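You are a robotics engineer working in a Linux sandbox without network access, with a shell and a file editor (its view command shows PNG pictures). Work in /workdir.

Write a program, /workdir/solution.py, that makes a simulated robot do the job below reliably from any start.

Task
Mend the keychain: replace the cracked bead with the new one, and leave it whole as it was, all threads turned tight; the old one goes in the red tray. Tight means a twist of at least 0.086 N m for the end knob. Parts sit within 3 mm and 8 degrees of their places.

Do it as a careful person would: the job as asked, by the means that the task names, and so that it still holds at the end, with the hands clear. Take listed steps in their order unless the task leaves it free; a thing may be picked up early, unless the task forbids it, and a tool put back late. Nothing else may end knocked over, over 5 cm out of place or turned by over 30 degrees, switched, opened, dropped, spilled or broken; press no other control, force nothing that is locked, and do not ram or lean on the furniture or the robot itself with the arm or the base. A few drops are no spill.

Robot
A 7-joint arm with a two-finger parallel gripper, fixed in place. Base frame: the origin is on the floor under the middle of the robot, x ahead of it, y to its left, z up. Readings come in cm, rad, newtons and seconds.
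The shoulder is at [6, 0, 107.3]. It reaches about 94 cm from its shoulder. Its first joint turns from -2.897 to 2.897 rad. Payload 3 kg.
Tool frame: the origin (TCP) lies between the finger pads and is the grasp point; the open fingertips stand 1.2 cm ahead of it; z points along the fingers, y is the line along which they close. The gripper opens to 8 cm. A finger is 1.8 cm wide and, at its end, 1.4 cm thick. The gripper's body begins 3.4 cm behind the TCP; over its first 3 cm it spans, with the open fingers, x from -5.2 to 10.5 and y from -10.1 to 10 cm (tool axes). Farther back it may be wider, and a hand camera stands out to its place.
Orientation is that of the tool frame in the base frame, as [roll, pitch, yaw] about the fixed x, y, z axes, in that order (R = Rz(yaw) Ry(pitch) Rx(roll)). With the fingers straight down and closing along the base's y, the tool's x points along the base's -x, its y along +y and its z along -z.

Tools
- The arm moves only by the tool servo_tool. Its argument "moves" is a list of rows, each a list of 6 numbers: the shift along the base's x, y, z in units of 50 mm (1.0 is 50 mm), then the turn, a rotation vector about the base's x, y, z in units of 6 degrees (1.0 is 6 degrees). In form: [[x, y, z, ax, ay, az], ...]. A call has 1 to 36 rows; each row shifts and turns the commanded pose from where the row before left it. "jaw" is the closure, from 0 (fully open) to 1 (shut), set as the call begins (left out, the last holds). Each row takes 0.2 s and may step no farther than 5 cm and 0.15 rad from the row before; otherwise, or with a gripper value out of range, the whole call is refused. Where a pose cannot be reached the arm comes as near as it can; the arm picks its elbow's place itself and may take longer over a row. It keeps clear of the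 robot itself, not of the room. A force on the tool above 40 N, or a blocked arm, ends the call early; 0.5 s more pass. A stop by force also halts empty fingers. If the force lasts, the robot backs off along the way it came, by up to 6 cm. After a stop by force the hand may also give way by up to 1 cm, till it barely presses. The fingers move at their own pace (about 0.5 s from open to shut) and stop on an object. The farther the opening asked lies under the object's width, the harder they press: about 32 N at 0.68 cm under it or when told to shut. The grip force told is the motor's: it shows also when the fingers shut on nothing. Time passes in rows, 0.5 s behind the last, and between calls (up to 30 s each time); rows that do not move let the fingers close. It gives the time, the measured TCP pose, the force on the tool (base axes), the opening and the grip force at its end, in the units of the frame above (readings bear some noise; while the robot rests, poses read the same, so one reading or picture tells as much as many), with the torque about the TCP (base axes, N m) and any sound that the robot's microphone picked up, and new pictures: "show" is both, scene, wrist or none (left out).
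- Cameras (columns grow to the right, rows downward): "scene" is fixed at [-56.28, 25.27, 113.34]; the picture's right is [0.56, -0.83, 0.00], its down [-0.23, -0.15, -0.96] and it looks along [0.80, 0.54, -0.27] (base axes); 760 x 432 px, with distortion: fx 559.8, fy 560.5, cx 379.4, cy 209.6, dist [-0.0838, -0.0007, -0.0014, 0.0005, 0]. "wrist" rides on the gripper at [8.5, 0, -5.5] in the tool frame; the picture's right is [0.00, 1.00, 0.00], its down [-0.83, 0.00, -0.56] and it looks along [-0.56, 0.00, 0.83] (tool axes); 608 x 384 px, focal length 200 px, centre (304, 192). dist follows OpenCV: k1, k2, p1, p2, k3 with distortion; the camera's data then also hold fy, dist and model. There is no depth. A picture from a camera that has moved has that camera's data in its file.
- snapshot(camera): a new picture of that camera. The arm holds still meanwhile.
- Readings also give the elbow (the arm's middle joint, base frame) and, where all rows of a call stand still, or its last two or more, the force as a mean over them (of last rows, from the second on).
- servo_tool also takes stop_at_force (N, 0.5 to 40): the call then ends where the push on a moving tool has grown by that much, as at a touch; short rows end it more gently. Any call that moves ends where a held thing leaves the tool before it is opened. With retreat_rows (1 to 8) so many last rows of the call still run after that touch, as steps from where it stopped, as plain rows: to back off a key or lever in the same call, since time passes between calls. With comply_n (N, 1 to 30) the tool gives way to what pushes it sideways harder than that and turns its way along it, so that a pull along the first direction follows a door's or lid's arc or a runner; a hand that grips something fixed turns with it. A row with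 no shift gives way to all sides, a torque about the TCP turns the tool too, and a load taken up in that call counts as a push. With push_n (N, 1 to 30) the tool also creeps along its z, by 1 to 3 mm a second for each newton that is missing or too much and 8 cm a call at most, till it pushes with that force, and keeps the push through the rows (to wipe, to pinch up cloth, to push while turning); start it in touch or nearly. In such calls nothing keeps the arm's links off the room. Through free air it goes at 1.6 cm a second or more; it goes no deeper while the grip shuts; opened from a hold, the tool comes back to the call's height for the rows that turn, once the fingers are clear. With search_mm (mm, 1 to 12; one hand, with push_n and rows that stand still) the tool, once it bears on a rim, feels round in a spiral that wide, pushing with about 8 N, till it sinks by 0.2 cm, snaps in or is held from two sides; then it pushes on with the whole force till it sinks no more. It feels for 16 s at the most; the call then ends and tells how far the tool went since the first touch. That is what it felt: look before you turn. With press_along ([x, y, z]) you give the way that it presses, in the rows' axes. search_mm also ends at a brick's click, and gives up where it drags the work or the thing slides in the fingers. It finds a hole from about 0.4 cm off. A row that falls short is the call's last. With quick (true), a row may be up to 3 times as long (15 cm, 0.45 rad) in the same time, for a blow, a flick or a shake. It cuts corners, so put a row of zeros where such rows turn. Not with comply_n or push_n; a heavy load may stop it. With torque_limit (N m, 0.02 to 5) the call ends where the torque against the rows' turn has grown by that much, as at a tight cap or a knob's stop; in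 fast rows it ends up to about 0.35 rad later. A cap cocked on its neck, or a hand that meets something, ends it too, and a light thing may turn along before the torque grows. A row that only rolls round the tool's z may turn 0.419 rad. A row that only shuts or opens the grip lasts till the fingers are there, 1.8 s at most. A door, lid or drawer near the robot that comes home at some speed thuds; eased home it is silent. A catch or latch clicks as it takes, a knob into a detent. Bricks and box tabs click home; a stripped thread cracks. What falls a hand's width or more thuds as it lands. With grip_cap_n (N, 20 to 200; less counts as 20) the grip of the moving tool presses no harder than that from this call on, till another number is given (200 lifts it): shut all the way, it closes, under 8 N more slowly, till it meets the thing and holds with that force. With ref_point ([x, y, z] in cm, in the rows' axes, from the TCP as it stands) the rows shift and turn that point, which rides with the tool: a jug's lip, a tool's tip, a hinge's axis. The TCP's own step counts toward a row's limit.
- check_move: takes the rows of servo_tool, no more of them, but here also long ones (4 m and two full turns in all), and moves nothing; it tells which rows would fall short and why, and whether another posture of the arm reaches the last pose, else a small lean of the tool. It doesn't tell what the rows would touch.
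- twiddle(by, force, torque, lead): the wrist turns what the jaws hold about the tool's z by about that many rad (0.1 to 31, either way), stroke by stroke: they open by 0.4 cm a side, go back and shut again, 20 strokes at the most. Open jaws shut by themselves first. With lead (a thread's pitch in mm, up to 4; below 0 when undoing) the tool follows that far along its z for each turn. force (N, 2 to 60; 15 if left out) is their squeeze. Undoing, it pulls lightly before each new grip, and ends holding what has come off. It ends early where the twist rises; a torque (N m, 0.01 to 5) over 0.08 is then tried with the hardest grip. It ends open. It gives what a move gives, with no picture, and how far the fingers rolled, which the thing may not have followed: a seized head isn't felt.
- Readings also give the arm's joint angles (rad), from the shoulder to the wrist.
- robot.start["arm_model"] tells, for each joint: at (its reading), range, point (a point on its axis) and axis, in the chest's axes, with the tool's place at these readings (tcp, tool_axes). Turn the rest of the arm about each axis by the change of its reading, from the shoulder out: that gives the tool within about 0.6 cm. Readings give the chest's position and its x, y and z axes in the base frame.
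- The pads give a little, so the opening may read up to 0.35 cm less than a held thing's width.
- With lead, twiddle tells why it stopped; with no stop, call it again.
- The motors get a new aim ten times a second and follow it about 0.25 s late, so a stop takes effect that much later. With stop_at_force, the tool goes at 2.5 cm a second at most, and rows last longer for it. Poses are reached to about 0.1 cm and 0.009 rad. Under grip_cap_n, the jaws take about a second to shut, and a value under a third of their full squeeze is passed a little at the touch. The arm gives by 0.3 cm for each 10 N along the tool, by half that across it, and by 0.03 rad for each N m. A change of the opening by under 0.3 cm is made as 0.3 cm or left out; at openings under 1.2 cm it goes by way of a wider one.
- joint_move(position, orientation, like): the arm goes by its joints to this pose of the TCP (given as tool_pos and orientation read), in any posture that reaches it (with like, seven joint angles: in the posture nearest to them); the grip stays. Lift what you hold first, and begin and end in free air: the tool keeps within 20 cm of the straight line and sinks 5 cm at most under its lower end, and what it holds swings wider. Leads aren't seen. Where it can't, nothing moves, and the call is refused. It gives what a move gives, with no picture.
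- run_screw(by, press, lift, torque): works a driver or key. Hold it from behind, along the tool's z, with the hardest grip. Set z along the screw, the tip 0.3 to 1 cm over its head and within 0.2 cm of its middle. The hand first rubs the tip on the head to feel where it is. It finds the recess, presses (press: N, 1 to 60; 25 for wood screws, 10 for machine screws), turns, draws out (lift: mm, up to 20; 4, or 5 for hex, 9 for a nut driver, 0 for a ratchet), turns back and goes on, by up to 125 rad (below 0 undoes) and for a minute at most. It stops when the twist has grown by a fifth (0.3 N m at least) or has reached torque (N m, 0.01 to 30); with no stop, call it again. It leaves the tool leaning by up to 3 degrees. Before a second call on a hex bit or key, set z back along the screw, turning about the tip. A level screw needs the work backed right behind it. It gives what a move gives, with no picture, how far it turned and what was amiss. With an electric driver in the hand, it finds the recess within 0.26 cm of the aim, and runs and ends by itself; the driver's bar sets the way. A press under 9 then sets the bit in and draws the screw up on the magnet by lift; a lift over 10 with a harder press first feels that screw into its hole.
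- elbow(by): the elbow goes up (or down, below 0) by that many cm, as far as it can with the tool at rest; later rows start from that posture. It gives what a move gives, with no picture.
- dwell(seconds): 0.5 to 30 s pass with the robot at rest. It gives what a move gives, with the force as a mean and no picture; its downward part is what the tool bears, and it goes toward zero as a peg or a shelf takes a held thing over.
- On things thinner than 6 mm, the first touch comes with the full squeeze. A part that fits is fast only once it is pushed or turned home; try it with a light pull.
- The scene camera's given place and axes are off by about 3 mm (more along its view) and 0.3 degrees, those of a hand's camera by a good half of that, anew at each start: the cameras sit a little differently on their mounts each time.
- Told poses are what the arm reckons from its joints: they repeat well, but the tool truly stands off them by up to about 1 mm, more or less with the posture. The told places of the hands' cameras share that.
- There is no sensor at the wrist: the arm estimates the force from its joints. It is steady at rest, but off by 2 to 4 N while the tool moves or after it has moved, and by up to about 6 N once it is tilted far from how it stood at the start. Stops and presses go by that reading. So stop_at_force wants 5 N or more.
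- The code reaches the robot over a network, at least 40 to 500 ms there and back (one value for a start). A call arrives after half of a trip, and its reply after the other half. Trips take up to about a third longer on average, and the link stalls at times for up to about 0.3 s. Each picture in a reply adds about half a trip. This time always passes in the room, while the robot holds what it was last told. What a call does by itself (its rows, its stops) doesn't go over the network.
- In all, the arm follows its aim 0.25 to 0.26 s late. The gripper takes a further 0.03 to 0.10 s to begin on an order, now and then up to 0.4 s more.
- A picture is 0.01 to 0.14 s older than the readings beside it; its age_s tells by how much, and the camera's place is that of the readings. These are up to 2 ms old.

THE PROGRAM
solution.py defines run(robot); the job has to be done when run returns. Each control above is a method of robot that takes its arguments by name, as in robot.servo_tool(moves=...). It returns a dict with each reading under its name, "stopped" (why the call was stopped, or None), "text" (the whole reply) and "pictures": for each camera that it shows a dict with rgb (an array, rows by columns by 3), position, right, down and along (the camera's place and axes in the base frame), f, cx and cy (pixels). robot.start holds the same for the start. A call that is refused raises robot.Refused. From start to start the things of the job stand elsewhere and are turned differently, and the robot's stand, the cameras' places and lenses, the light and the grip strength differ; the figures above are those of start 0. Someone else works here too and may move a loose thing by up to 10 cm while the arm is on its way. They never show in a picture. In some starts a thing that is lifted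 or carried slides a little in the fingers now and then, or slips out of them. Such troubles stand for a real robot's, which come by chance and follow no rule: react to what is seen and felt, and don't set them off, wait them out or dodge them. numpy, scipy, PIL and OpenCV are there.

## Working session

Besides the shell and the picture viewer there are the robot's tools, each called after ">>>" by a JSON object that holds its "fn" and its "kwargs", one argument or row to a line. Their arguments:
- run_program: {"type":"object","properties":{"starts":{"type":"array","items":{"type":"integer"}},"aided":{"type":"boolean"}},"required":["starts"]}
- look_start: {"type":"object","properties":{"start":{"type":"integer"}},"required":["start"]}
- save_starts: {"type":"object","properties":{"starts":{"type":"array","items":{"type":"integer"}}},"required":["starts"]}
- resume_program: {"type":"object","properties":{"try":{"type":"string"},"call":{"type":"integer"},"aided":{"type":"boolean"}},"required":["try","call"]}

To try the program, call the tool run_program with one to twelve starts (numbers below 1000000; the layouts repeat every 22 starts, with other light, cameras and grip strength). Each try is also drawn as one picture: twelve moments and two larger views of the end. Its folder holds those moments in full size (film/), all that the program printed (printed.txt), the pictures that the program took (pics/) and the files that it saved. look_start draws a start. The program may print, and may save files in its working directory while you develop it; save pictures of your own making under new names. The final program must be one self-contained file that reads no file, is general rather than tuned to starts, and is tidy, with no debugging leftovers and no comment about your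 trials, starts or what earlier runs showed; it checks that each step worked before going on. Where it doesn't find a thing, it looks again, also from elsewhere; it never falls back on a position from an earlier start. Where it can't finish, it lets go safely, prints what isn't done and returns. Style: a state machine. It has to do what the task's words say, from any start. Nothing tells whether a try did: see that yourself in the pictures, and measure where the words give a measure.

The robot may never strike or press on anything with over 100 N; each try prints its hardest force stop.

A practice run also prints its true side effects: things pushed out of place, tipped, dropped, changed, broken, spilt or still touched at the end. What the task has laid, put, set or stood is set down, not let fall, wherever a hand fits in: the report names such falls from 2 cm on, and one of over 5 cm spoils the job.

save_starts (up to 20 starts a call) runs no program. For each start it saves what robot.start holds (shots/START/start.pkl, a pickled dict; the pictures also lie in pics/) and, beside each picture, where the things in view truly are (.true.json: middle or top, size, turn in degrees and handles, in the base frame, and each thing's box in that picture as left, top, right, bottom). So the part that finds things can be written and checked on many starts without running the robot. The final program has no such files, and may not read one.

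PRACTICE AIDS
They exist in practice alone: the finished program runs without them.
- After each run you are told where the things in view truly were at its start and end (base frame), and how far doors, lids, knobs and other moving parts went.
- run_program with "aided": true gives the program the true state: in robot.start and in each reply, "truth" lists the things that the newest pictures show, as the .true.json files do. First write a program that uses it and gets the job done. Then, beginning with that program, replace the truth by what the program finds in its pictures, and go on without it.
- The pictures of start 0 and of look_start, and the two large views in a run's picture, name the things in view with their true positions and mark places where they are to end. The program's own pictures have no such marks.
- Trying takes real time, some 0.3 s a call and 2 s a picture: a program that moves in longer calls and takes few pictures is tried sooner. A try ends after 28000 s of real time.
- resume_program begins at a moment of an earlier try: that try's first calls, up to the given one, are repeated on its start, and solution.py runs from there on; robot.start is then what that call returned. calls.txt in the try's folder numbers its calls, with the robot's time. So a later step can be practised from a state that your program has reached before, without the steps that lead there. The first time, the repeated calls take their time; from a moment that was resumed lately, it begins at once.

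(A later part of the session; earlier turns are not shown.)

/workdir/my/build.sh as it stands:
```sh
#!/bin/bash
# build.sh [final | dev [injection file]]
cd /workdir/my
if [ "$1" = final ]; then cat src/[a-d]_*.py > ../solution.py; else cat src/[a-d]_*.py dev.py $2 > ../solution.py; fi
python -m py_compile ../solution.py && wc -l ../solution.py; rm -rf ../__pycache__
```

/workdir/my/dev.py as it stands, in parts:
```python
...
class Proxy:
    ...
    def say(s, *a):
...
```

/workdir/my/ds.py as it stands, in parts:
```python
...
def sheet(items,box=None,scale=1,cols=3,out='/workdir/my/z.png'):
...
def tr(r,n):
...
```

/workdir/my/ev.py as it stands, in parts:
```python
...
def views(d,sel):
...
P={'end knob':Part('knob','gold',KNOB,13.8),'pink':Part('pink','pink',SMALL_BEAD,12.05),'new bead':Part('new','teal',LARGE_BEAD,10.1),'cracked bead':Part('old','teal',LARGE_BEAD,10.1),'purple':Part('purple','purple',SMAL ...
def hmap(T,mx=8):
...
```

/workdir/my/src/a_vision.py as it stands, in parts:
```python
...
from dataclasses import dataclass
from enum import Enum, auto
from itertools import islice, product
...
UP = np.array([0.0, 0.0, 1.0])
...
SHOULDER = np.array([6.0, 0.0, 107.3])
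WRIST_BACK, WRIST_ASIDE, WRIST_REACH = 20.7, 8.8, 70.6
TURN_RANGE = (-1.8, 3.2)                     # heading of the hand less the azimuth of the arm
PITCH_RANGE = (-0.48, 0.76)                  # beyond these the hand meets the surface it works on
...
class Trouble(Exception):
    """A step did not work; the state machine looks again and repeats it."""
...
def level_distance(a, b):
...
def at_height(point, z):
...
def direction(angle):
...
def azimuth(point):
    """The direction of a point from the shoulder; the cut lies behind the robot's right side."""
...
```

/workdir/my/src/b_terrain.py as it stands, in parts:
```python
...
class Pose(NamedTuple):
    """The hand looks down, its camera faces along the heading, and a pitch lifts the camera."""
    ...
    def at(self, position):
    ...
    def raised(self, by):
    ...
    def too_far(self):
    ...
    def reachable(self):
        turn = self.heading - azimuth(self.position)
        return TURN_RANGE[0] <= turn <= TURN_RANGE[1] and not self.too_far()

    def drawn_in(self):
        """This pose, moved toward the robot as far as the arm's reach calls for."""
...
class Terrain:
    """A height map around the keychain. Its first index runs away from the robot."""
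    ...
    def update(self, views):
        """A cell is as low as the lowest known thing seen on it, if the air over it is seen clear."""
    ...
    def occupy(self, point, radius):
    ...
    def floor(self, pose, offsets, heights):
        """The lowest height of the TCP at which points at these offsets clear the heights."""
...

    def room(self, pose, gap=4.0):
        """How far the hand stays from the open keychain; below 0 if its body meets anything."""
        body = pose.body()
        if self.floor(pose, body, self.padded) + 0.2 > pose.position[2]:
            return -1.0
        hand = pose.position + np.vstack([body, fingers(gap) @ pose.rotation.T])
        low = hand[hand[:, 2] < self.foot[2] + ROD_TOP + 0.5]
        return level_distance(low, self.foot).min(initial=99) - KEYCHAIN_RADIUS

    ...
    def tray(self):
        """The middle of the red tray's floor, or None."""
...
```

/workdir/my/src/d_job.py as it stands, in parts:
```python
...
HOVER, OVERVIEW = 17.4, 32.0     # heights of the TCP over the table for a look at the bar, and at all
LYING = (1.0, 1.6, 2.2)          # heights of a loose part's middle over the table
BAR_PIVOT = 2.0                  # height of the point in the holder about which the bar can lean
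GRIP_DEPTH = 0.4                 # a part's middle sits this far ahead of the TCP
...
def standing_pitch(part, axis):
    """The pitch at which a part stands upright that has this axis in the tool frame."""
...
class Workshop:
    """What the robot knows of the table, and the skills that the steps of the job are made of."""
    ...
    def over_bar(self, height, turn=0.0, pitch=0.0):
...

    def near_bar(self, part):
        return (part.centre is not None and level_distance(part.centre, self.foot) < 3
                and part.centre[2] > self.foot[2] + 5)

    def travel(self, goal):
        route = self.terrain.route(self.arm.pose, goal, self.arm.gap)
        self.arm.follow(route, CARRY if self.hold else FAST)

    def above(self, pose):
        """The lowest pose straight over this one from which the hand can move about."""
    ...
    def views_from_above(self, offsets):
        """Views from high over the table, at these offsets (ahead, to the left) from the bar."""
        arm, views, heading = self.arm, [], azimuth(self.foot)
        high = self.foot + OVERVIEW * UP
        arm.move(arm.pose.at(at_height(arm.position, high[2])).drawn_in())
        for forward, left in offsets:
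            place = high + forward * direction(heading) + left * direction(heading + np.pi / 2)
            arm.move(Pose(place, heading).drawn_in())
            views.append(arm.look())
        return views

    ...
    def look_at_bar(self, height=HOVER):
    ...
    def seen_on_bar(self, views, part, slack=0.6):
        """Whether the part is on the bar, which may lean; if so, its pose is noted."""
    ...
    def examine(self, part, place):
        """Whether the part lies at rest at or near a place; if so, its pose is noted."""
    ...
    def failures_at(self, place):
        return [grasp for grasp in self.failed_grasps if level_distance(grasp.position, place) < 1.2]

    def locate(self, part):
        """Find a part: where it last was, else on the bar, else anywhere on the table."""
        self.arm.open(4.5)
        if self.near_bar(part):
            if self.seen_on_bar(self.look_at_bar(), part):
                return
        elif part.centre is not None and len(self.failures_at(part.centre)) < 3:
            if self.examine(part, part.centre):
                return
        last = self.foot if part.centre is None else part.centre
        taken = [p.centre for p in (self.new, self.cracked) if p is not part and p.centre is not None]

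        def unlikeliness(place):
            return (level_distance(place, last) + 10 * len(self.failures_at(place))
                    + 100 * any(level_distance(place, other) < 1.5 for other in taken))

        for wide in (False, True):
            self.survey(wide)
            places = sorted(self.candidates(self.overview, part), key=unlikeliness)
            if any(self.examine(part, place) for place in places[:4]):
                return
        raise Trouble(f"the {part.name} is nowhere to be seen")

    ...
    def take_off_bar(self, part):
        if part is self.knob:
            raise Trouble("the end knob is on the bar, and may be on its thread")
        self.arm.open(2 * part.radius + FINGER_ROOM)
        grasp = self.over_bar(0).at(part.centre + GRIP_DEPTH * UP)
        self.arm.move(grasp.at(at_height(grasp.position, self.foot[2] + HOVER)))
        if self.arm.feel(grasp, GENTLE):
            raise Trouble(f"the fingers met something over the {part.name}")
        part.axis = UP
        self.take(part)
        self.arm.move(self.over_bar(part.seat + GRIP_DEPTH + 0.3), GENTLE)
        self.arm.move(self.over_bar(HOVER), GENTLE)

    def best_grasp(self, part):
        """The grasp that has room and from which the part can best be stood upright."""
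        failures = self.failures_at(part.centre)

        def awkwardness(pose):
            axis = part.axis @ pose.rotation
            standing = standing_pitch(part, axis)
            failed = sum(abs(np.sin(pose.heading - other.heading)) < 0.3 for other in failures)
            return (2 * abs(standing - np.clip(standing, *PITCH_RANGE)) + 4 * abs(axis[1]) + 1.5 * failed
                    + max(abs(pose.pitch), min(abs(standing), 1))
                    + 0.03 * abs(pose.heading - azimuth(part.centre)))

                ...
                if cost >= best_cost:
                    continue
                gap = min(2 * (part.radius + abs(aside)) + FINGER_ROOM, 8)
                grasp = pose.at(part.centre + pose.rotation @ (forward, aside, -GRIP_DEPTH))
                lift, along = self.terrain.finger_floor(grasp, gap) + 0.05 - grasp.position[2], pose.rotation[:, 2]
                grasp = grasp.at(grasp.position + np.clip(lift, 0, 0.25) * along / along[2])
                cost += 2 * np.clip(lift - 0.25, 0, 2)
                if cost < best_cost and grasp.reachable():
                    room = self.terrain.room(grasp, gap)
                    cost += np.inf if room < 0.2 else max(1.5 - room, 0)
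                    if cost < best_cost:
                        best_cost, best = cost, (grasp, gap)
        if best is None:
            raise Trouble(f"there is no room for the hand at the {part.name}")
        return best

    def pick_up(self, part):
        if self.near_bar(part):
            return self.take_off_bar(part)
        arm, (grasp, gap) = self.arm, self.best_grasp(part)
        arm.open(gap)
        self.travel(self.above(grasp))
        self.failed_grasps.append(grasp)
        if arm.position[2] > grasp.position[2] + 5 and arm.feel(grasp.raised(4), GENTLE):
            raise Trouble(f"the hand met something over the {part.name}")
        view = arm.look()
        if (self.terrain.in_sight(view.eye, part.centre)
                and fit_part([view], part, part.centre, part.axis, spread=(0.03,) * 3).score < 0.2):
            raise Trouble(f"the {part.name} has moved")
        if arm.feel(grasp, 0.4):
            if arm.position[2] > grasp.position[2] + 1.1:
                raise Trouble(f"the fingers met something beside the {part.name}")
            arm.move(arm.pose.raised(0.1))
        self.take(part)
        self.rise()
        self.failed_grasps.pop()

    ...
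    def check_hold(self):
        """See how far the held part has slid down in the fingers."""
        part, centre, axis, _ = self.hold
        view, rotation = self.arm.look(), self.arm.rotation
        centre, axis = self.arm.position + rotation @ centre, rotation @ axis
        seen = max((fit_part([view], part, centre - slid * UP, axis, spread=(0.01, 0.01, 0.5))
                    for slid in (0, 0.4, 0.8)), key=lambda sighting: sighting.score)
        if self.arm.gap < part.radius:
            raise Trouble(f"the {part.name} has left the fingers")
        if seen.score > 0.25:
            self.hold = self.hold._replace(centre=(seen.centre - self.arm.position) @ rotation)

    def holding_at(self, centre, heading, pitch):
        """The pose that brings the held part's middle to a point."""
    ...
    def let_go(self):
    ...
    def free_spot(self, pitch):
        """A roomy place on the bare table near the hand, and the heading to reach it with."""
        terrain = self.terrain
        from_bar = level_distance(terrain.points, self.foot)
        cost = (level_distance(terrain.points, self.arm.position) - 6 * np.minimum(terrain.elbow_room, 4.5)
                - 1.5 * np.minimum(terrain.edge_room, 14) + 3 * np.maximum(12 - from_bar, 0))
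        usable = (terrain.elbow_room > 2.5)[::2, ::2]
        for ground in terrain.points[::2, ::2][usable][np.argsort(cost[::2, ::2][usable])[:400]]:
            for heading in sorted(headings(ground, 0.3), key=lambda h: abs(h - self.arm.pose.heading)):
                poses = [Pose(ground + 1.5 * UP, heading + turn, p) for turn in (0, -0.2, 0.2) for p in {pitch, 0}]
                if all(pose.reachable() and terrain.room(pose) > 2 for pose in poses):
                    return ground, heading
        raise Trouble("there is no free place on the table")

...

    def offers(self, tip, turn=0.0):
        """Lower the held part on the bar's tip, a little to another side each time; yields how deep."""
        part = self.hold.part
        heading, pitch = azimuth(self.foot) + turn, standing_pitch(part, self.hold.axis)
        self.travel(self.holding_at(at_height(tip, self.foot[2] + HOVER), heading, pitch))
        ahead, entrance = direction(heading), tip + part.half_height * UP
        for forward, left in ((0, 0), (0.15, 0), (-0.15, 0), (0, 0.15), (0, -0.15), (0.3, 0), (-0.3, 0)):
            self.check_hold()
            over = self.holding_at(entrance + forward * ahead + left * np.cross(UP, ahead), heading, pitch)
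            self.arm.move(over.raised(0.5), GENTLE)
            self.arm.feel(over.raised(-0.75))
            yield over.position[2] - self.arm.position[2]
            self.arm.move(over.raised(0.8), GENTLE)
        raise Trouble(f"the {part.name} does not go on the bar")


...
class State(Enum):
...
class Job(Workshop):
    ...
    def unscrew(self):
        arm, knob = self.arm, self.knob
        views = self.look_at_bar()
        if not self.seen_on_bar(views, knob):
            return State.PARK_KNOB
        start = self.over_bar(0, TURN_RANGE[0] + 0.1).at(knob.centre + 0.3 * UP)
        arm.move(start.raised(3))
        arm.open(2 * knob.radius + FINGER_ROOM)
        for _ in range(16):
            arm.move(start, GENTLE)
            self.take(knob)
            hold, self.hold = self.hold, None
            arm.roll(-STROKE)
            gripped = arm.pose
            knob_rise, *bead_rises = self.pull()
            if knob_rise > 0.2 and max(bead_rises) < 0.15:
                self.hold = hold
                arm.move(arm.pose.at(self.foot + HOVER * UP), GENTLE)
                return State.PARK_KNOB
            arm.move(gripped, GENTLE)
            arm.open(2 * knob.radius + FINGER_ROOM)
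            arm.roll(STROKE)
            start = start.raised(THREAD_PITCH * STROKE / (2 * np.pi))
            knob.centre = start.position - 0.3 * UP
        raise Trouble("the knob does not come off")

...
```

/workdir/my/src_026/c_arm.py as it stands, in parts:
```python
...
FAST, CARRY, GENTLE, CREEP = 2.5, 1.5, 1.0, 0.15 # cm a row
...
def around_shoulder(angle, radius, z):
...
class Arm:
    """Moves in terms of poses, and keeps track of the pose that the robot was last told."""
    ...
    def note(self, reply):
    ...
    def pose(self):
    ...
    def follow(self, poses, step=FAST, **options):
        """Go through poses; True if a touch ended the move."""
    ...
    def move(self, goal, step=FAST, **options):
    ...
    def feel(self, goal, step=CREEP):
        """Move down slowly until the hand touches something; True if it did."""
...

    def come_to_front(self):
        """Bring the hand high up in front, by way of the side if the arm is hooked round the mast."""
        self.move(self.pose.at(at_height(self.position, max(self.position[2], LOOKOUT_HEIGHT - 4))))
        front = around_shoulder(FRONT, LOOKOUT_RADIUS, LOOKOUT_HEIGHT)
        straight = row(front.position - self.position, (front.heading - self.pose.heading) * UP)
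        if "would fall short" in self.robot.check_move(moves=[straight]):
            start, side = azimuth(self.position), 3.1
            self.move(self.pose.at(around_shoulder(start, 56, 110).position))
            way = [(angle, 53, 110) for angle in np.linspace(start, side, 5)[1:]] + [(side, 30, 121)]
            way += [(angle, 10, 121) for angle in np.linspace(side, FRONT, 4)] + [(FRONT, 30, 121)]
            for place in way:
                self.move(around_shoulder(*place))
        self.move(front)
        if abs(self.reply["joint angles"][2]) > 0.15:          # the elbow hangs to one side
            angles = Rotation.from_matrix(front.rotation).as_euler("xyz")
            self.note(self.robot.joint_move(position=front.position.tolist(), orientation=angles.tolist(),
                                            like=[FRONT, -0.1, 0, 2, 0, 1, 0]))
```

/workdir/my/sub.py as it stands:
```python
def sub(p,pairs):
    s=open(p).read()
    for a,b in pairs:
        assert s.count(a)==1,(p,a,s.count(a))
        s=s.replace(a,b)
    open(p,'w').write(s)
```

View /workdir/my/z.png

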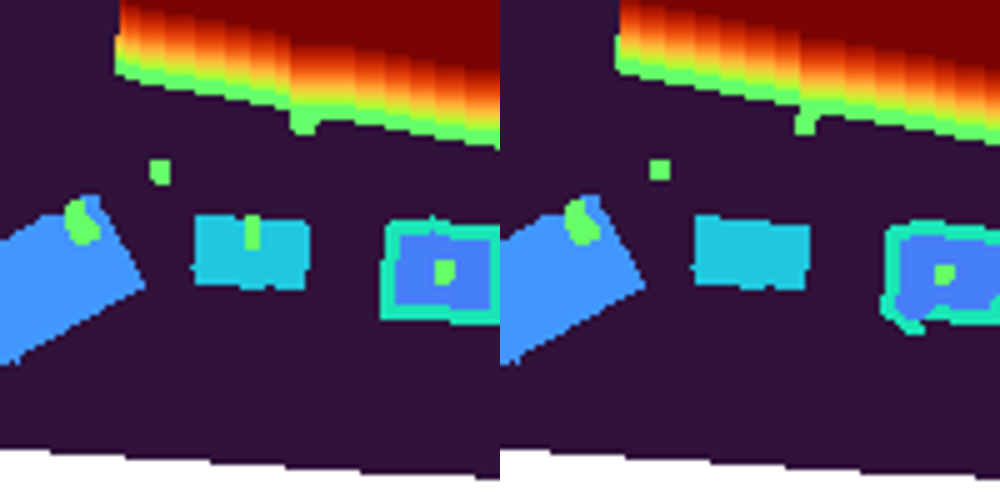

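```bash
cd /workdir/my && cp -r src src_028 && python - <<'E'
from sub import sub
sub('src/a_vision.py',[
("TURN_RANGE = (-1.8, 3.2) ","LEFTMOST_HIGH, LEFTMOST_LOW = 1.9, 2.2       # azimuths beyond which the elbow nears the robot's mast\nTURN_RANGE = (-1.8, 3.2) "),
("from enum import Enum, auto","from enum import Enum"),
])
sub('src/b_terrain.py',[
("""        turn = self.heading - azimuth(self.position)
        return TURN_RANGE[0] <= turn <= TURN_RANGE[1] and not self.too_far()
""","""        angle = azimuth(self.position)
        return (TURN_RANGE[0] <= self.heading - angle <= TURN_RANGE[1] and angle < LEFTMOST_LOW
                and not self.too_far())
"""),
("""    def room(self, pose, gap=4.0):
""","""    def room(self, pose, gap=4.0, tight=False):
"""),
("if self.floor(pose, body, self.padded) + 0.2","if self.floor(pose, body, self.fine if tight else self.padded) + 0.2"),
])
sub('src/c_arm.py',[
("""    def come_to_front(self):""","""    def lift_elbow(self):
        \"\"\"The elbow drifts to one side as the hand turns about; bring it back up.\"\"\"
        if abs(self.reply["joint angles"][2]) > 0.5:
            self.note(self.robot.elbow(by=20))

    def come_to_front(self):"""),
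])
sub('src/d_job.py',[
("BAR_PIVOT = 2.0 ","SIDE_STEP = 9.0                  # a carried part is raised and lowered this far beside the bar\nBAR_PIVOT = 2.0 "),
("""    def near_bar(self, part):""","""    def beside_bar(self, point):
        \"\"\"The pose on the table beside the bar, on a point's side of it, in which the hand faces it.

        Parts are carried to and from the bar by way of it, and low elsewhere: one that falls
        on an edge of the holder then rolls along the table, and not off its front.
        \"\"\"
        left = point is not None and azimuth(point) > azimuth(self.foot)
        heading = azimuth(self.foot) + (-1 if left else 1) * np.pi / 2
        return Pose(self.foot - SIDE_STEP * direction(heading), heading)

    def near_bar(self, part):"""),
("""        route = self.terrain.route(self.arm.pose, goal, self.arm.gap)
""","""        if not self.hold:
            self.arm.lift_elbow()
        route = self.terrain.route(self.arm.pose, goal, self.arm.gap)
"""),
("""        arm.move(arm.pose.at(at_height(arm.position, high[2])).drawn_in())
        for forward, left in offsets:
            place = high + forward * direction(heading) + left * direction(heading + np.pi / 2)
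            arm.move(Pose(place, heading).drawn_in())
""","""        arm.lift_elbow()
        arm.move(arm.pose.at(at_height(arm.position, high[2])).drawn_in())
        for forward, left in offsets:
            place = high + forward * direction(heading) + left * direction(heading + np.pi / 2)
            angle, radius = min(azimuth(place), LEFTMOST_HIGH), level_distance(place, SHOULDER)
            arm.move(around_shoulder(angle, radius, high[2])._replace(heading=heading).drawn_in())
"""),
("""        return [grasp for grasp in self.failed_grasps if level_distance(grasp.position, place) < 1.2]
""","""        return [grasp for grasp in self.failed_grasps if level_distance(grasp.position, place) < 1]
"""),
("""        if self.near_bar(part):
            if self.seen_on_bar(self.look_at_bar(), part):
                return
        elif part.centre is not None and len(self.failures_at(part.centre)) < 3:
            if self.examine(part, part.centre):
                return
        last =""","""        if part.centre is not None and not self.near_bar(part) and len(self.failures_at(part.centre)) < 3:
            if self.examine(part, part.centre):
                return
        replaced = part is self.cracked and self.near_bar(self.new)
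        if not replaced and self.seen_on_bar(self.look_at_bar(), part):
            return
        last ="""),
("""        grasp = self.over_bar(0).at(part.centre + GRIP_DEPTH * UP)
        self.arm.move(grasp.at(at_height(grasp.position, self.foot[2] + HOVER)))
""","""        grasp = self.beside_bar(self.terrain.tray()).at(part.centre + GRIP_DEPTH * UP)
        self.arm.move(grasp.at(at_height(grasp.position, self.foot[2] + HOVER)))
"""),
("""        self.arm.move(self.over_bar(part.seat + GRIP_DEPTH + 0.3), GENTLE)
        self.arm.move(self.over_bar(HOVER), GENTLE)
""","""        self.carry_off_bar()

    def carry_off_bar(self):
        arm, beside = self.arm, self.beside_bar(self.terrain.tray())
        way = [at_height(self.foot, arm.position[2] + 0.3), self.foot + HOVER * UP, beside.position + HOVER * UP]
        arm.follow(map(arm.pose.at, way), CARRY)
        self.travel(self.above(beside))
"""),
("""        failures = self.failures_at(part.centre)
""","""        failures, facing_bar = self.failures_at(part.centre), self.beside_bar(part.centre).heading
"""),
("0.03 * abs(pose.heading - azimuth(part.centre))","0.08 * abs(pose.heading - facing_bar)"),
("""                    room = self.terrain.room(grasp, gap)
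                    cost += np.inf if room < 0.2 else max(1.5 - room, 0)
""","""                    room = self.terrain.room(grasp, gap, tight=True)
                    cost += np.inf if room < 0.2 else max(1.5 - room, 0) + 3 * (self.terrain.room(grasp, gap) < 0)
"""),
("self.failed_grasps.append(grasp)","self.failed_grasps.append(grasp.at(part.centre))"),
("""        from_bar = level_distance(terrain.points, self.foot)
""","""        from_bar = level_distance(terrain.points, self.foot)
        aside = np.abs((terrain.points - self.foot) @ terrain.frame[1])
"""),
("+ 3 * np.maximum(12 - from_bar, 0))","+ 3 * np.maximum(12 - from_bar, 0)\n                + 3 * np.maximum(SIDE_STEP - aside, 0))"),
("""    def offers(self, tip, turn=0.0):""","""    def offers(self, tip, turn=None):"""),
("""        part = self.hold.part
        heading, pitch = azimuth(self.foot) + turn, standing_pitch(part, self.hold.axis)
        self.travel(self.holding_at(at_height(tip, self.foot[2] + HOVER), heading, pitch))
""","""        part, beside = self.hold.part, self.beside_bar(self.arm.position)
        heading = beside.heading if turn is None else azimuth(self.foot) + turn
        pitch = standing_pitch(part, self.hold.axis)
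        self.travel(self.above(beside))
        self.travel(Pose(beside.position + HOVER * UP, heading, pitch))
"""),
("""            self.arm.move(over.raised(0.5), GENTLE)
            self.arm.feel(over.raised(-0.75))""","""            self.arm.move(over.raised(0.5), CARRY)
            self.arm.feel(over.raised(-0.75))"""),
("""                arm.move(arm.pose.at(self.foot + HOVER * UP), GENTLE)
                return State.PARK_KNOB""","""                self.carry_off_bar()
                return State.PARK_KNOB"""),
])
E
cat t18.py
```

```text
from ev import *
from multiprocessing import Pool
def setup(d):
    V=views(d,lambda t:t in('home','over','cal')); k=np.array(tr(V[-1][1],'pink')['centre'])-12.05*UP
    ov=[v for t,r,v in V if t!='cal']; W=Workshop.__new__(Workshop); W.failed_grasps=[]; W.foot=k; W.terrain=Terrain(k,ov[-1]); W.terrain.update(ov); return W
def one(a):
    d,u,v=a; W=WS[d]; T=W.terrain; p=W.foot+np.array([u,v])@T.frame; c=T.cells(p+0.9*ring(UP,8)); h=T.fine[c]
    if np.ptp(h)>.05 or h.max()>W.foot[2]+1.5 or np.hypot(u,v)<1.9: return 0
    k=P['end knob']; k.centre=at_height(p,h.max()+.95); k.axis=UP
    try: g,gap=W.best_grasp(k); return 1 if gap<3.5 else 2
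    except Trouble: return 3
DS=['022_start15','022_start35','022_start29']; WS={d:setup(d) for d in DS}; it=[]
with Pool() as pool:
  for d in DS:
    A=[(d,u,v) for u in np.arange(4,12,1.) for v in np.arange(-6,6.1,1.5)]; R=pool.map(one,A)
    im=cv2.resize(hmap(WS[d].terrain)[70:131,70:131],None,fx=9,fy=9,interpolation=0)
    for (d,u,v),r in zip(A,R):
        if r: cv2.circle(im,(int(274-v*18),int(274-u*18)),5,[0,(0,255,0),(255,255,255),(255,0,255)][r],-1)
    it.append((d,im))
sheet(it)
```

```bash
cd /workdir/my && cat > t34.py <<'E'
from ev import *
from multiprocessing import Pool
import copy,time
def setup(d):
    V=views(d,lambda t:t in('home','over','cal')); k=np.array(tr(V[-1][1],'pink')['centre'])-12.05*UP
    ov=[v for t,r,v in V if t!='cal']; W=Workshop.__new__(Workshop); W.failed_grasps=[]; W.foot=k; W.terrain=Terrain(k,ov[-1]); W.terrain.update(ov); return W
def one(a):
    d,u,v=a; W=copy.copy(WS[d]); W.terrain=T=copy.deepcopy(W.terrain); p=W.foot+np.array([u,v])@T.frame
    k=P['pink']; k.centre=at_height(p,W.foot[2]+1.0); k.axis=direction(v*1.7); T.occupy(k.centre,1)
    try: g,gap=W.best_grasp(k); return (1 if gap<3.5 else 2), T.room(g,gap)<0, round(g.heading-azimuth(p),1), round(g.pitch,2)
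    except Trouble: return 3,0,0,0
DS=['022_start15','022_start35','022_start29']; WS={d:setup(d) for d in DS}; it=[]
with Pool() as pool:
  for d in DS:
    T=WS[d].terrain; A=[]
    for v in np.arange(-9,9.1,1.5):
        col=T.fine[110:150,int(100+2*v)]; u0=5+0.5*np.argmax(col>T.foot[2]+2.9)
        A+=[(d,u0-1.1,v),(d,u0-3,v)]
    t=time.time(); R=pool.map(one,A); print(d,time.time()-t,[r for r in R[::2]])
    im=cv2.resize(hmap(T)[55:116,70:131],None,fx=7,fy=7,interpolation=0)
    for (d,u,v),r in zip(A,R):
        cv2.circle(im,(int(213-v*14),int(318-u*14)),5,[0,(0,160,0),(255,255,255),(255,0,255)][r[0]],-1 if not r[1] else 2)
    it.append((d,im))
sheet(it)
E
timeout 550 python t34.py | sed 's/np\.[a-zA-Z0-9_]*(\([^)]*\))/\1/g; s/np.True_/T/g; s/np.False_/F/g'
```

```text
022_start15 7.366481304168701 [(1, True, 0.1, -0.24), (1, F, 0.1, -0.32), (1, F, 0.1, -0.48), (1, F, 0.1, -0.48), (1, F, 0.1, -0.32), (1, F, 0.2, -0.4), (2, True, 0.2, -0.4), (1, True, -0.2, -0.4), (1, True, -0.1, -0.4), (1, F, -0.1, -0.32), (1, F, 0.1, -0.4), (1, F, 0.1, -0.4), (1, F, 0.1, -0.48)]
022_start35 7.281222105026245 [(1, F, 0.1, -0.4), (1, F, 0.1, -0.4), (1, F, -0.1, -0.48), (1, F, 0.1, -0.4), (1, F, 0.1, -0.32), (1, True, 0.2, -0.32), (2, True, 0.2, -0.32), (2, True, -0.1, -0.24), (1, True, -0.1, -0.24), (1, True, 0.1, -0.4), (3, 0, 0, 0), (1, F, -1.3, -0.48), (1, F, -1.4, -0.48)]
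022_start29 7.357123374938965 [(1, True, -0.2, -0.24), (1, F, -0.1, -0.48), (1, True, 2.5, 0.72), (1, F, 2.6, 0.72), (1, F, 2.6, 0.72), (1, F, 2.8, 0.72), (1, F, 2.9, 0.72), (1, F, 3.1, 0.72), (3, 0, 0, 0), (3, 0, 0, 0), (2, True, 2.3, 0.64), (3, 0, 0, 0), (3, 0, 0, 0)]
```

View /workdir/my/z.png

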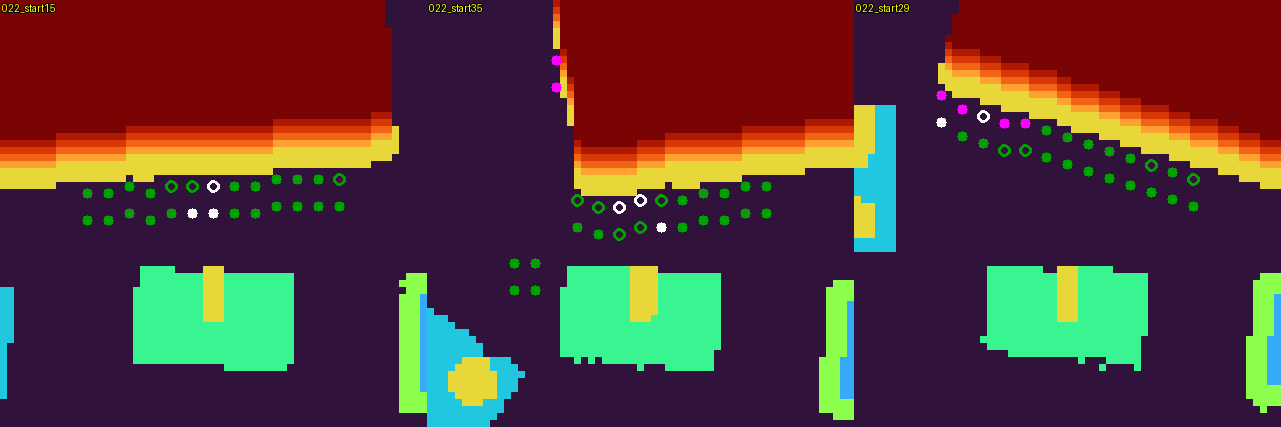

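```bash
cd /workdir/my && ./build.sh dev && df -h /workdir | tail -1 && du -sh ../runs
```

```text
1505 ../solution.py
/dev/vda        252G  7.5G   74G  10% /
5.4G	../runs
```

>>> {"fn": "run_program", "kwargs": {
  "starts": [44,46,50,55],
  "aided": true
}}

```text
start 44: the program ran to its end; ended at 707 s after 345 calls; force stops 0; side effects: none; picture: runs/032_start44/film.png
truly, at the start (base frame, cm): small bead middle [2.0, 71.5, 79.5], turned 0.0 degrees; small bead middle [2.0, 71.5, 81.2], turned 0.0 degrees; spacer bead middle [2.0, 71.5, 82.5], turned 0.0 degrees; new bead middle [-9.0, 63.6, 75.7], turned 23.0 degrees; small bead middle [2.0, 71.5, 86.0], turned 0.0 degrees; end knob middle [2.0, 71.5, 87.8], turned 0.0 degrees; cracked bead middle [2.0, 71.5, 84.1], turned 0.0 degrees; red tray top [21.0, 70.5, 74.4], turned 0.0 degrees; keychain bar middle [2.0, 71.5, 81.3], turned 0.0 degrees; scrap tray middle [21.0, 70.5, 74.9], turned 0.0 degrees; large bead middle [-11.1, 68.5, 75.7], turned 23.0 degrees
truly, at the end (base frame, cm): small bead middle [2.0, 71.6, 79.5], turned -4.0 degrees; small bead middle [2.0, 71.6, 81.2], turned -4.0 degrees; spacer bead middle [2.0, 71.6, 82.5], turned -4.0 degrees; new bead middle [2.0, 71.6, 84.1], turned 14.0 degrees; small bead middle [2.0, 71.6, 86.0], turned -12.0 degrees; end knob middle [2.0, 71.5, 87.8], turned -21.0 degrees; cracked bead middle [21.4, 71.3, 75.5], turned 7.0 degrees; red tray top [21.0, 70.6, 74.4], turned 0.0 degrees; keychain bar middle [2.0, 71.5, 81.3], turned -4.0 degrees; large bead middle [-11.1, 68.5, 75.7], turned 23.0 degrees; bead peg board middle [-17.5, 62.8, 74.7], turned 23.0 degrees; scrap tray middle [21.0, 70.6, 74.9], turned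 0.0 degrees
0 troubles; The keychain is mended.

start 46: the program ran to its end; ended at 742 s after 336 calls; force stops 0; side effects: none; picture: runs/032_start46/film.png
truly, at the start (base frame, cm): small bead middle [2.0, 66.5, 79.5], turned 0.0 degrees; small bead middle [2.0, 66.5, 81.2], turned 0.0 degrees; spacer bead middle [2.0, 66.5, 82.5], turned 0.0 degrees; new bead middle [-8.7, 62.5, 75.7], turned 13.0 degrees; small bead middle [2.0, 66.5, 86.0], turned 0.0 degrees; end knob middle [2.0, 66.5, 87.8], turned 0.0 degrees; cracked bead middle [2.0, 66.5, 84.1], turned 0.0 degrees; red tray top [21.0, 65.5, 74.4], turned 0.0 degrees; keychain bar middle [2.0, 66.5, 81.3], turned 0.0 degrees; scrap tray middle [21.0, 65.5, 74.9], turned 0.0 degrees; large bead middle [-9.9, 67.7, 75.7], turned 13.0 degrees; leaflet middle [6.0, 87.1, 87.3], turned -11.0 degrees; bead peg board middle [-17.2, 63.2, 74.7], turned 13.0 degrees
truly, at the end (base frame, cm): small bead middle [2.1, 66.4, 79.5], turned -8.0 degrees; small bead middle [2.1, 66.4, 81.2], turned -8.0 degrees; spacer bead middle [2.1, 66.4, 82.5], turned -8.0 degrees; new bead middle [2.1, 66.4, 84.1], turned -9.0 degrees; small bead middle [2.1, 66.4, 86.0], turned -30.0 degrees; end knob middle [2.1, 66.5, 87.8], turned -7.0 degrees; cracked bead middle [21.5, 65.9, 75.5], turned 29.0 degrees; red tray top [21.0, 65.5, 74.4], turned 0.0 degrees; keychain bar middle [2.1, 66.5, 81.3], turned -4.0 degrees; large bead middle [-9.9, 67.7, 75.7], turned 13.0 degrees; scrap tray middle [21.0, 65.5, 74.9], turned 0.0 degrees; bead peg board middle [-17.2, 63.2, 74.7], turned 13.0 degrees; leaflet middle [6.0, 87.1, 87.3], turned -11.0 degrees
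0 troubles; The keychain is mended.

start 50: the program ran to its end; ended at 852 s after 384 calls; force stops 0; side effects: none; picture: runs/032_start50/film.png
truly, at the start (base frame, cm): small bead middle [48.4, 52.7, 79.5], turned -45.0 degrees; small bead middle [48.4, 52.7, 81.2], turned -45.0 degrees; spacer bead middle [48.4, 52.7, 82.5], turned -45.0 degrees; new bead middle [36.2, 43.2, 75.7], turned -43.0 degrees; small bead middle [48.4, 52.7, 86.0], turned -45.0 degrees; end knob middle [48.4, 52.7, 87.8], turned -45.0 degrees; cracked bead middle [48.4, 52.7, 84.1], turned -45.0 degrees; red tray top [61.2, 38.5, 74.4], turned -45.0 degrees; large bead middle [39.9, 47.1, 75.7], turned -43.0 degrees; keychain bar middle [48.4, 52.7, 81.3], turned -45.0 degrees; bead peg board middle [32.2, 50.7, 74.7], turned -43.0 degrees; scrap tray middle [61.2, 38.5, 74.9], turned -45.0 degrees
truly, at the end (base frame, cm): small bead middle [48.4, 52.7, 79.5], turned -48.0 degrees; small bead middle [48.4, 52.7, 81.2], turned -48.0 degrees; spacer bead middle [48.4, 52.7, 82.5], turned -49.0 degrees; new bead middle [48.5, 52.7, 84.1], turned -132.0 degrees; small bead middle [48.5, 52.7, 86.0], turned -56.0 degrees; end knob middle [48.4, 52.7, 87.8], turned 155.0 degrees; cracked bead middle [61.8, 38.5, 75.5], turned -38.0 degrees; red tray top [61.2, 38.5, 74.4], turned -45.0 degrees; large bead middle [39.9, 47.1, 75.7], turned -43.0 degrees; keychain bar middle [48.4, 52.7, 81.3], turned -49.0 degrees; bead peg board middle [32.2, 50.7, 74.7], turned -43.0 degrees; scrap tray middle [61.2, 38.5, 74.9], turned -45.0 degrees
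1 troubles; The keychain is mended.

start 55: the program ran to its end; ended at 704 s after 333 calls; force stops 0; side effects: none; picture: runs/032_start55/film.png
truly, at the start (base frame, cm): small bead middle [48.4, 45.6, 79.5], turned -45.0 degrees; small bead middle [48.4, 45.6, 81.2], turned -45.0 degrees; spacer bead middle [48.4, 45.6, 82.5], turned -45.0 degrees; new bead middle [38.7, 57.8, 75.7], turned -22.0 degrees; small bead middle [48.4, 45.6, 86.0], turned -45.0 degrees; end knob middle [48.4, 45.6, 87.8], turned -45.0 degrees; cracked bead middle [48.4, 45.6, 84.1], turned -45.0 degrees; red tray top [44.6, 37.7, 74.4], turned -41.0 degrees; keychain bar middle [48.4, 45.6, 81.3], turned -45.0 degrees; scrap tray middle [44.6, 37.7, 74.9], turned -41.0 degrees; large bead middle [40.8, 62.8, 75.7], turned -22.0 degrees; bead peg board middle [32.2, 63.4, 74.7], turned -22.0 degrees; leaflet middle [65.9, 65.1, 87.3], turned -49.0 degrees
truly, at the end (base frame, cm): small bead middle [48.5, 45.6, 79.5], turned -48.0 degrees; small bead middle [48.5, 45.6, 81.2], turned -48.0 degrees; spacer bead middle [48.5, 45.6, 82.5], turned -49.0 degrees; new bead middle [48.5, 45.6, 84.1], turned -35.0 degrees; small bead middle [48.5, 45.6, 86.0], turned -32.0 degrees; end knob middle [48.5, 45.6, 87.8], turned -29.0 degrees; cracked bead middle [44.7, 37.7, 75.5], turned -72.0 degrees; red tray top [44.6, 37.7, 74.4], turned -41.0 degrees; keychain bar middle [48.5, 45.6, 81.3], turned -49.0 degrees; scrap tray middle [44.6, 37.7, 74.9], turned -41.0 degrees; large bead middle [40.8, 62.8, 75.7], turned -22.0 degrees; bead peg board middle [32.2, 63.4, 74.7], turned -22.0 degrees
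0 troubles; The keychain is mended.
```

```bash
cd /workdir/my && cut -c1-150 ../runs/032_start50/notes.txt | grep -v "seen_on_bar\|pull"; grep -h "free_spot\|best_grasp\|offer" ../runs/032_start{44,46,55}/notes.txt | cut -c1-120
```

```text
[19 28] survey ()
[31 48] find => UNSCREW
[110 179] unscrew => PARK_KNOB
[110 179] free_spot [60.71 50.47 73.98] turn -0.20 pitch -0.00 from bar 12.5
[114 188] check_hold [ 0.04 -0.    0.33] err [-0.05  0.04  0.06] tilt 0 yaw 149.0
[117 193] let_go 
[120 197] park_knob => PARK_PINK
[132 217] take pink bead [-0.01  0.    0.42] [-0. -0. -1.] gap 1.84
[134 223] free_spot [49.75 40.03 73.98] turn 1.60 pitch -0.00 from bar 12.7
[138 230] check_hold [-0.01 -0.    0.26] err [ 0.02 -0.06  0.14] tilt 0 yaw -48.0
[141 235] let_go 
[153 260] examine pink bead at [49.75 40.05 75.  ] -> [49.69 40.08 74.9 ] tilt 0 | err [-0.01 -0.02  0.1 ] tilt 0 yaw -48.0
[153 260] park_pink => SCRAP
[166 284] take cracked bead [-0.03 -0.    0.46] [ 0.  0. -1.] gap 2.4
[172 297] check_hold [-0.04 -0.    0.19] err [-0.04 -0.01  0.29] tilt 0 yaw -39.0
[175 302] let_go 
[176 304] scrap => SCRAP
[186 325] examine cracked bead at [61.71 38.53 75.74] -> [61.76 38.6  75.52] tilt 0 | err [-0.04  0.1   0.02] tilt 0 yaw -38.0
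[186 325] scrap => THREAD_NEW
[195 342] bar_tip [ 0.03  0.02 13.49]
[205 367] examine new bead at [36.25 43.19 74.98] -> [36.17 43.16 75.79] tilt 0 | err [-0.03 -0.04  0.09] tilt 0 yaw -43.0
[205 367] best_grasp [0.  0.  0.4] turn -1.70 pitch 0.00 gap 3.9 room 3.9
[211 378] take new bead [-0.07  0.    0.35] [ 0. -0. -1.] gap 2.4
[213 385]   ! thread_new/thread/<genexpr>/offers/offers/travel stopped in row 24: the held thing left the tool; the commanded pose is [] 
[213 385] >> Trying to thread the new bead: stopped in row 24: the held thing left the tool; the commanded pose is now the measured one
[214 386] let_go 
[224 402] bar_tip [ 0.02  0.01 13.49]
[244 446] examine new bead at [41.34 58.14 81.93] -> [43.73 61.86 75.17] tilt 0 | err [-0.07 -0.04  0.07] tilt 0 yaw -125.0
[244 446] best_grasp [0.  0.  0.4] turn -1.70 pitch 0.00 gap 3.9 room 3.6
[250 464] take new bead [0.23 0.   0.36] [ 0. -0. -1.] gap 2.48
[254 471] check_hold [ 0.23 -0.    0.4 ] err [-0.03 -0.01  0.04] tilt 0 yaw -125.0
[256 476] offer depth 0.77
[258 481] let_go 
[259 484] thread_new => THREAD_NEW
[266 494] thread_new => THREAD_PINK
[273 505] bar_tip [ 0.06  0.03 13.49]
[284 530] examine pink bead at [49.69 40.08 74.9 ] -> [49.69 40.09 74.88] tilt 0 | err [-0.01 -0.01  0.08] tilt 0 yaw -48.0
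[284 530] best_grasp [0.  0.  0.4] turn 1.75 pitch 0.00 gap 3.4 room 4.2
[289 541] take pink bead [ 0.08 -0.    0.36] [ 0.  0. -1.] gap 1.89
[293 550] check_hold [ 0.08 -0.    0.37] err [-0.09  0.06  0.06] tilt 0 yaw -49.0
[295 555] offer depth 0.74
[297 559] let_go 
[298 561] thread_pink => THREAD_PINK
[305 571] thread_pink => SCREW_ON
[312 582] bar_tip [ 0.03  0.02 13.49]
[321 605] examine end knob at [60.73 50.44 74.93] -> [60.74 50.47 74.89] tilt 0 | err [-0.06 -0.03 -0.01] tilt 0 yaw 148.0
[321 605] best_grasp [0.  0.  0.4] turn 2.50 pitch 0.00 gap 3.3 room 5.8
[326 620] take end knob [-0.01  0.    0.4 ] [ 0.  0. -1.] gap 1.86
[330 630] check_hold [-0.01 -0.    0.38] err [-0.05  0.04 -0.02] tilt 0 yaw -166.0
[332 635] offer depth 0.16
[340 646] screw_on => TIGHTEN
[357 796]   ! tighten the twist at the wrist rose to the torque asked for [] 8.884
[359 809]   ! tighten the twist at the wrist rose to the torque asked for [] 0.035
[362 814] before twist [164.0, -47.0]
[366 820] tighten => INSPECT
[381 847] survey ()
[381 847] inspect => DONE
[384 851] >> The keychain is mended.
[110 167] free_spot [11.57 78.11 73.92] turn 1.60 pitch 0.01 from bar 11.7
[134 208] free_spot [11.37 64.07 73.92] turn 1.60 pitch 0.00 from bar 12.0
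[206 340] best_grasp [0.  0.  0.4] turn -1.70 pitch 0.00 gap 3.9 room 7.0
[217 361] offer depth 0.77
[243 406] best_grasp [0.  0.  0.4] turn 1.75 pitch 0.00 gap 3.4 room 4.2
[255 430] offer depth 0.73
[281 473] best_grasp [0.  0.  0.4] turn 1.75 pitch 0.00 gap 3.3 room 5.1
[292 500] offer depth 0.05
[111 182] free_spot [11.54 59.03 73.98] turn 1.60 pitch -0.00 from bar 12.0
[135 226] free_spot [12.12 66.07 73.98] turn 1.60 pitch 0.00 from bar 10.0
[196 347] best_grasp [0.  0.  0.4] turn -1.70 pitch 0.00 gap 3.9 room 4.6
[207 366] offer depth 0.80
[233 417] best_grasp [0.  0.  0.4] turn 1.75 pitch 0.00 gap 3.4 room 3.4
[245 439] offer depth 0.83
[271 488] best_grasp [0.  0.  0.4] turn 1.75 pitch 0.00 gap 3.3 room 4.3
[283 518] offer depth 0.17
[109 169] free_spot [57.22 37.44 74.  ] turn 1.90 pitch -0.00 from bar 12.0
[133 211] free_spot [60.57 42.51 74.  ] turn 2.50 pitch 0.00 from bar 12.5
[193 327] best_grasp [0.  0.  0.4] turn -1.70 pitch 0.00 gap 3.9 room 8.8
[205 350] offer depth 0.77
[231 395] best_grasp [0.  0.  0.4] turn 2.20 pitch 0.00 gap 3.4 room 6.0
[243 418] offer depth 0.74
[270 463] best_grasp [0.  0.  0.4] turn 1.75 pitch 0.00 gap 3.3 room 5.5
[281 489] offer depth 0.12
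```

```bash
cd /workdir/my && python - <<'E'
from sub import sub
sub('src/d_job.py',[
("""        from_bar = level_distance(terrain.points, self.foot)
        aside = np.abs((terrain.points - self.foot) @ terrain.frame[1])
        cost = (level_distance(terrain.points, self.arm.position) - 6 * np.minimum(terrain.elbow_room, 4.5)
                - 1.5 * np.minimum(terrain.edge_room, 14) + 3 * np.maximum(12 - from_bar, 0)
                + 3 * np.maximum(SIDE_STEP - aside, 0))
""","""        ahead, aside = np.moveaxis(np.abs((terrain.points - self.foot) @ terrain.frame.T), -1, 0)
        wishes = ((6, terrain.elbow_room, 4.5), (1.5, terrain.edge_room, 14), (3, np.hypot(ahead, aside), 12),
                  (3, aside, SIDE_STEP), (4, np.hypot(ahead, aside - SIDE_STEP), 5))
        cost = level_distance(terrain.points, self.arm.position)
        cost += sum(weight * np.maximum(wanted - distance, 0) for weight, distance, wanted in wishes)
"""),
("""        \"\"\"A roomy place on the bare table near the hand, and the heading to reach it with.\"\"\"""",
 """        \"\"\"A roomy place on the table near the hand and off the way to the bar, and a heading for it.\"\"\""""),
("        if seen.score > 0.25:\n","        if seen.score > 0.25 and seen.centre[2] < centre[2]:\n"),
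])
E
cat > inj_fall.py <<'E'
ATTEMPTS = 30
SEED = 2
def inject(px, job):
    rng = np.random.default_rng(int(abs(px.start['tool_pos'][0]) * 100) + SEED); left = {job.knob: 3, job.pink: 2, job.new: 2, job.cracked: 1}
    f = Arm.servo
    def servo(self, rows, **o):
        h = job.hold; st = [x.name for x in traceback.extract_stack()]
        if h and not o and len(rows) >= 6 and left[h.part] and self.gap > 1.2 and rng.random() < (0.3 if 'travel' in st else 0.6) and 'roll' not in st:
            left[h.part] -= 1; k = int(rng.integers(1, len(rows) - 2)); f(self, rows[:k])
            px.say('INJECT fall', h.part.name, np.r_[job.terrain.frame @ (self.position - job.foot), self.position[2] - job.foot[2]])
            f(self, rows[k:k + 3], jaw=0.5); job.let_go(); raise Trouble('injected')
        return f(self, rows, **o)
    Arm.servo = servo
E
./build.sh dev inj_fall.py
```

```text
1518 ../solution.py
```

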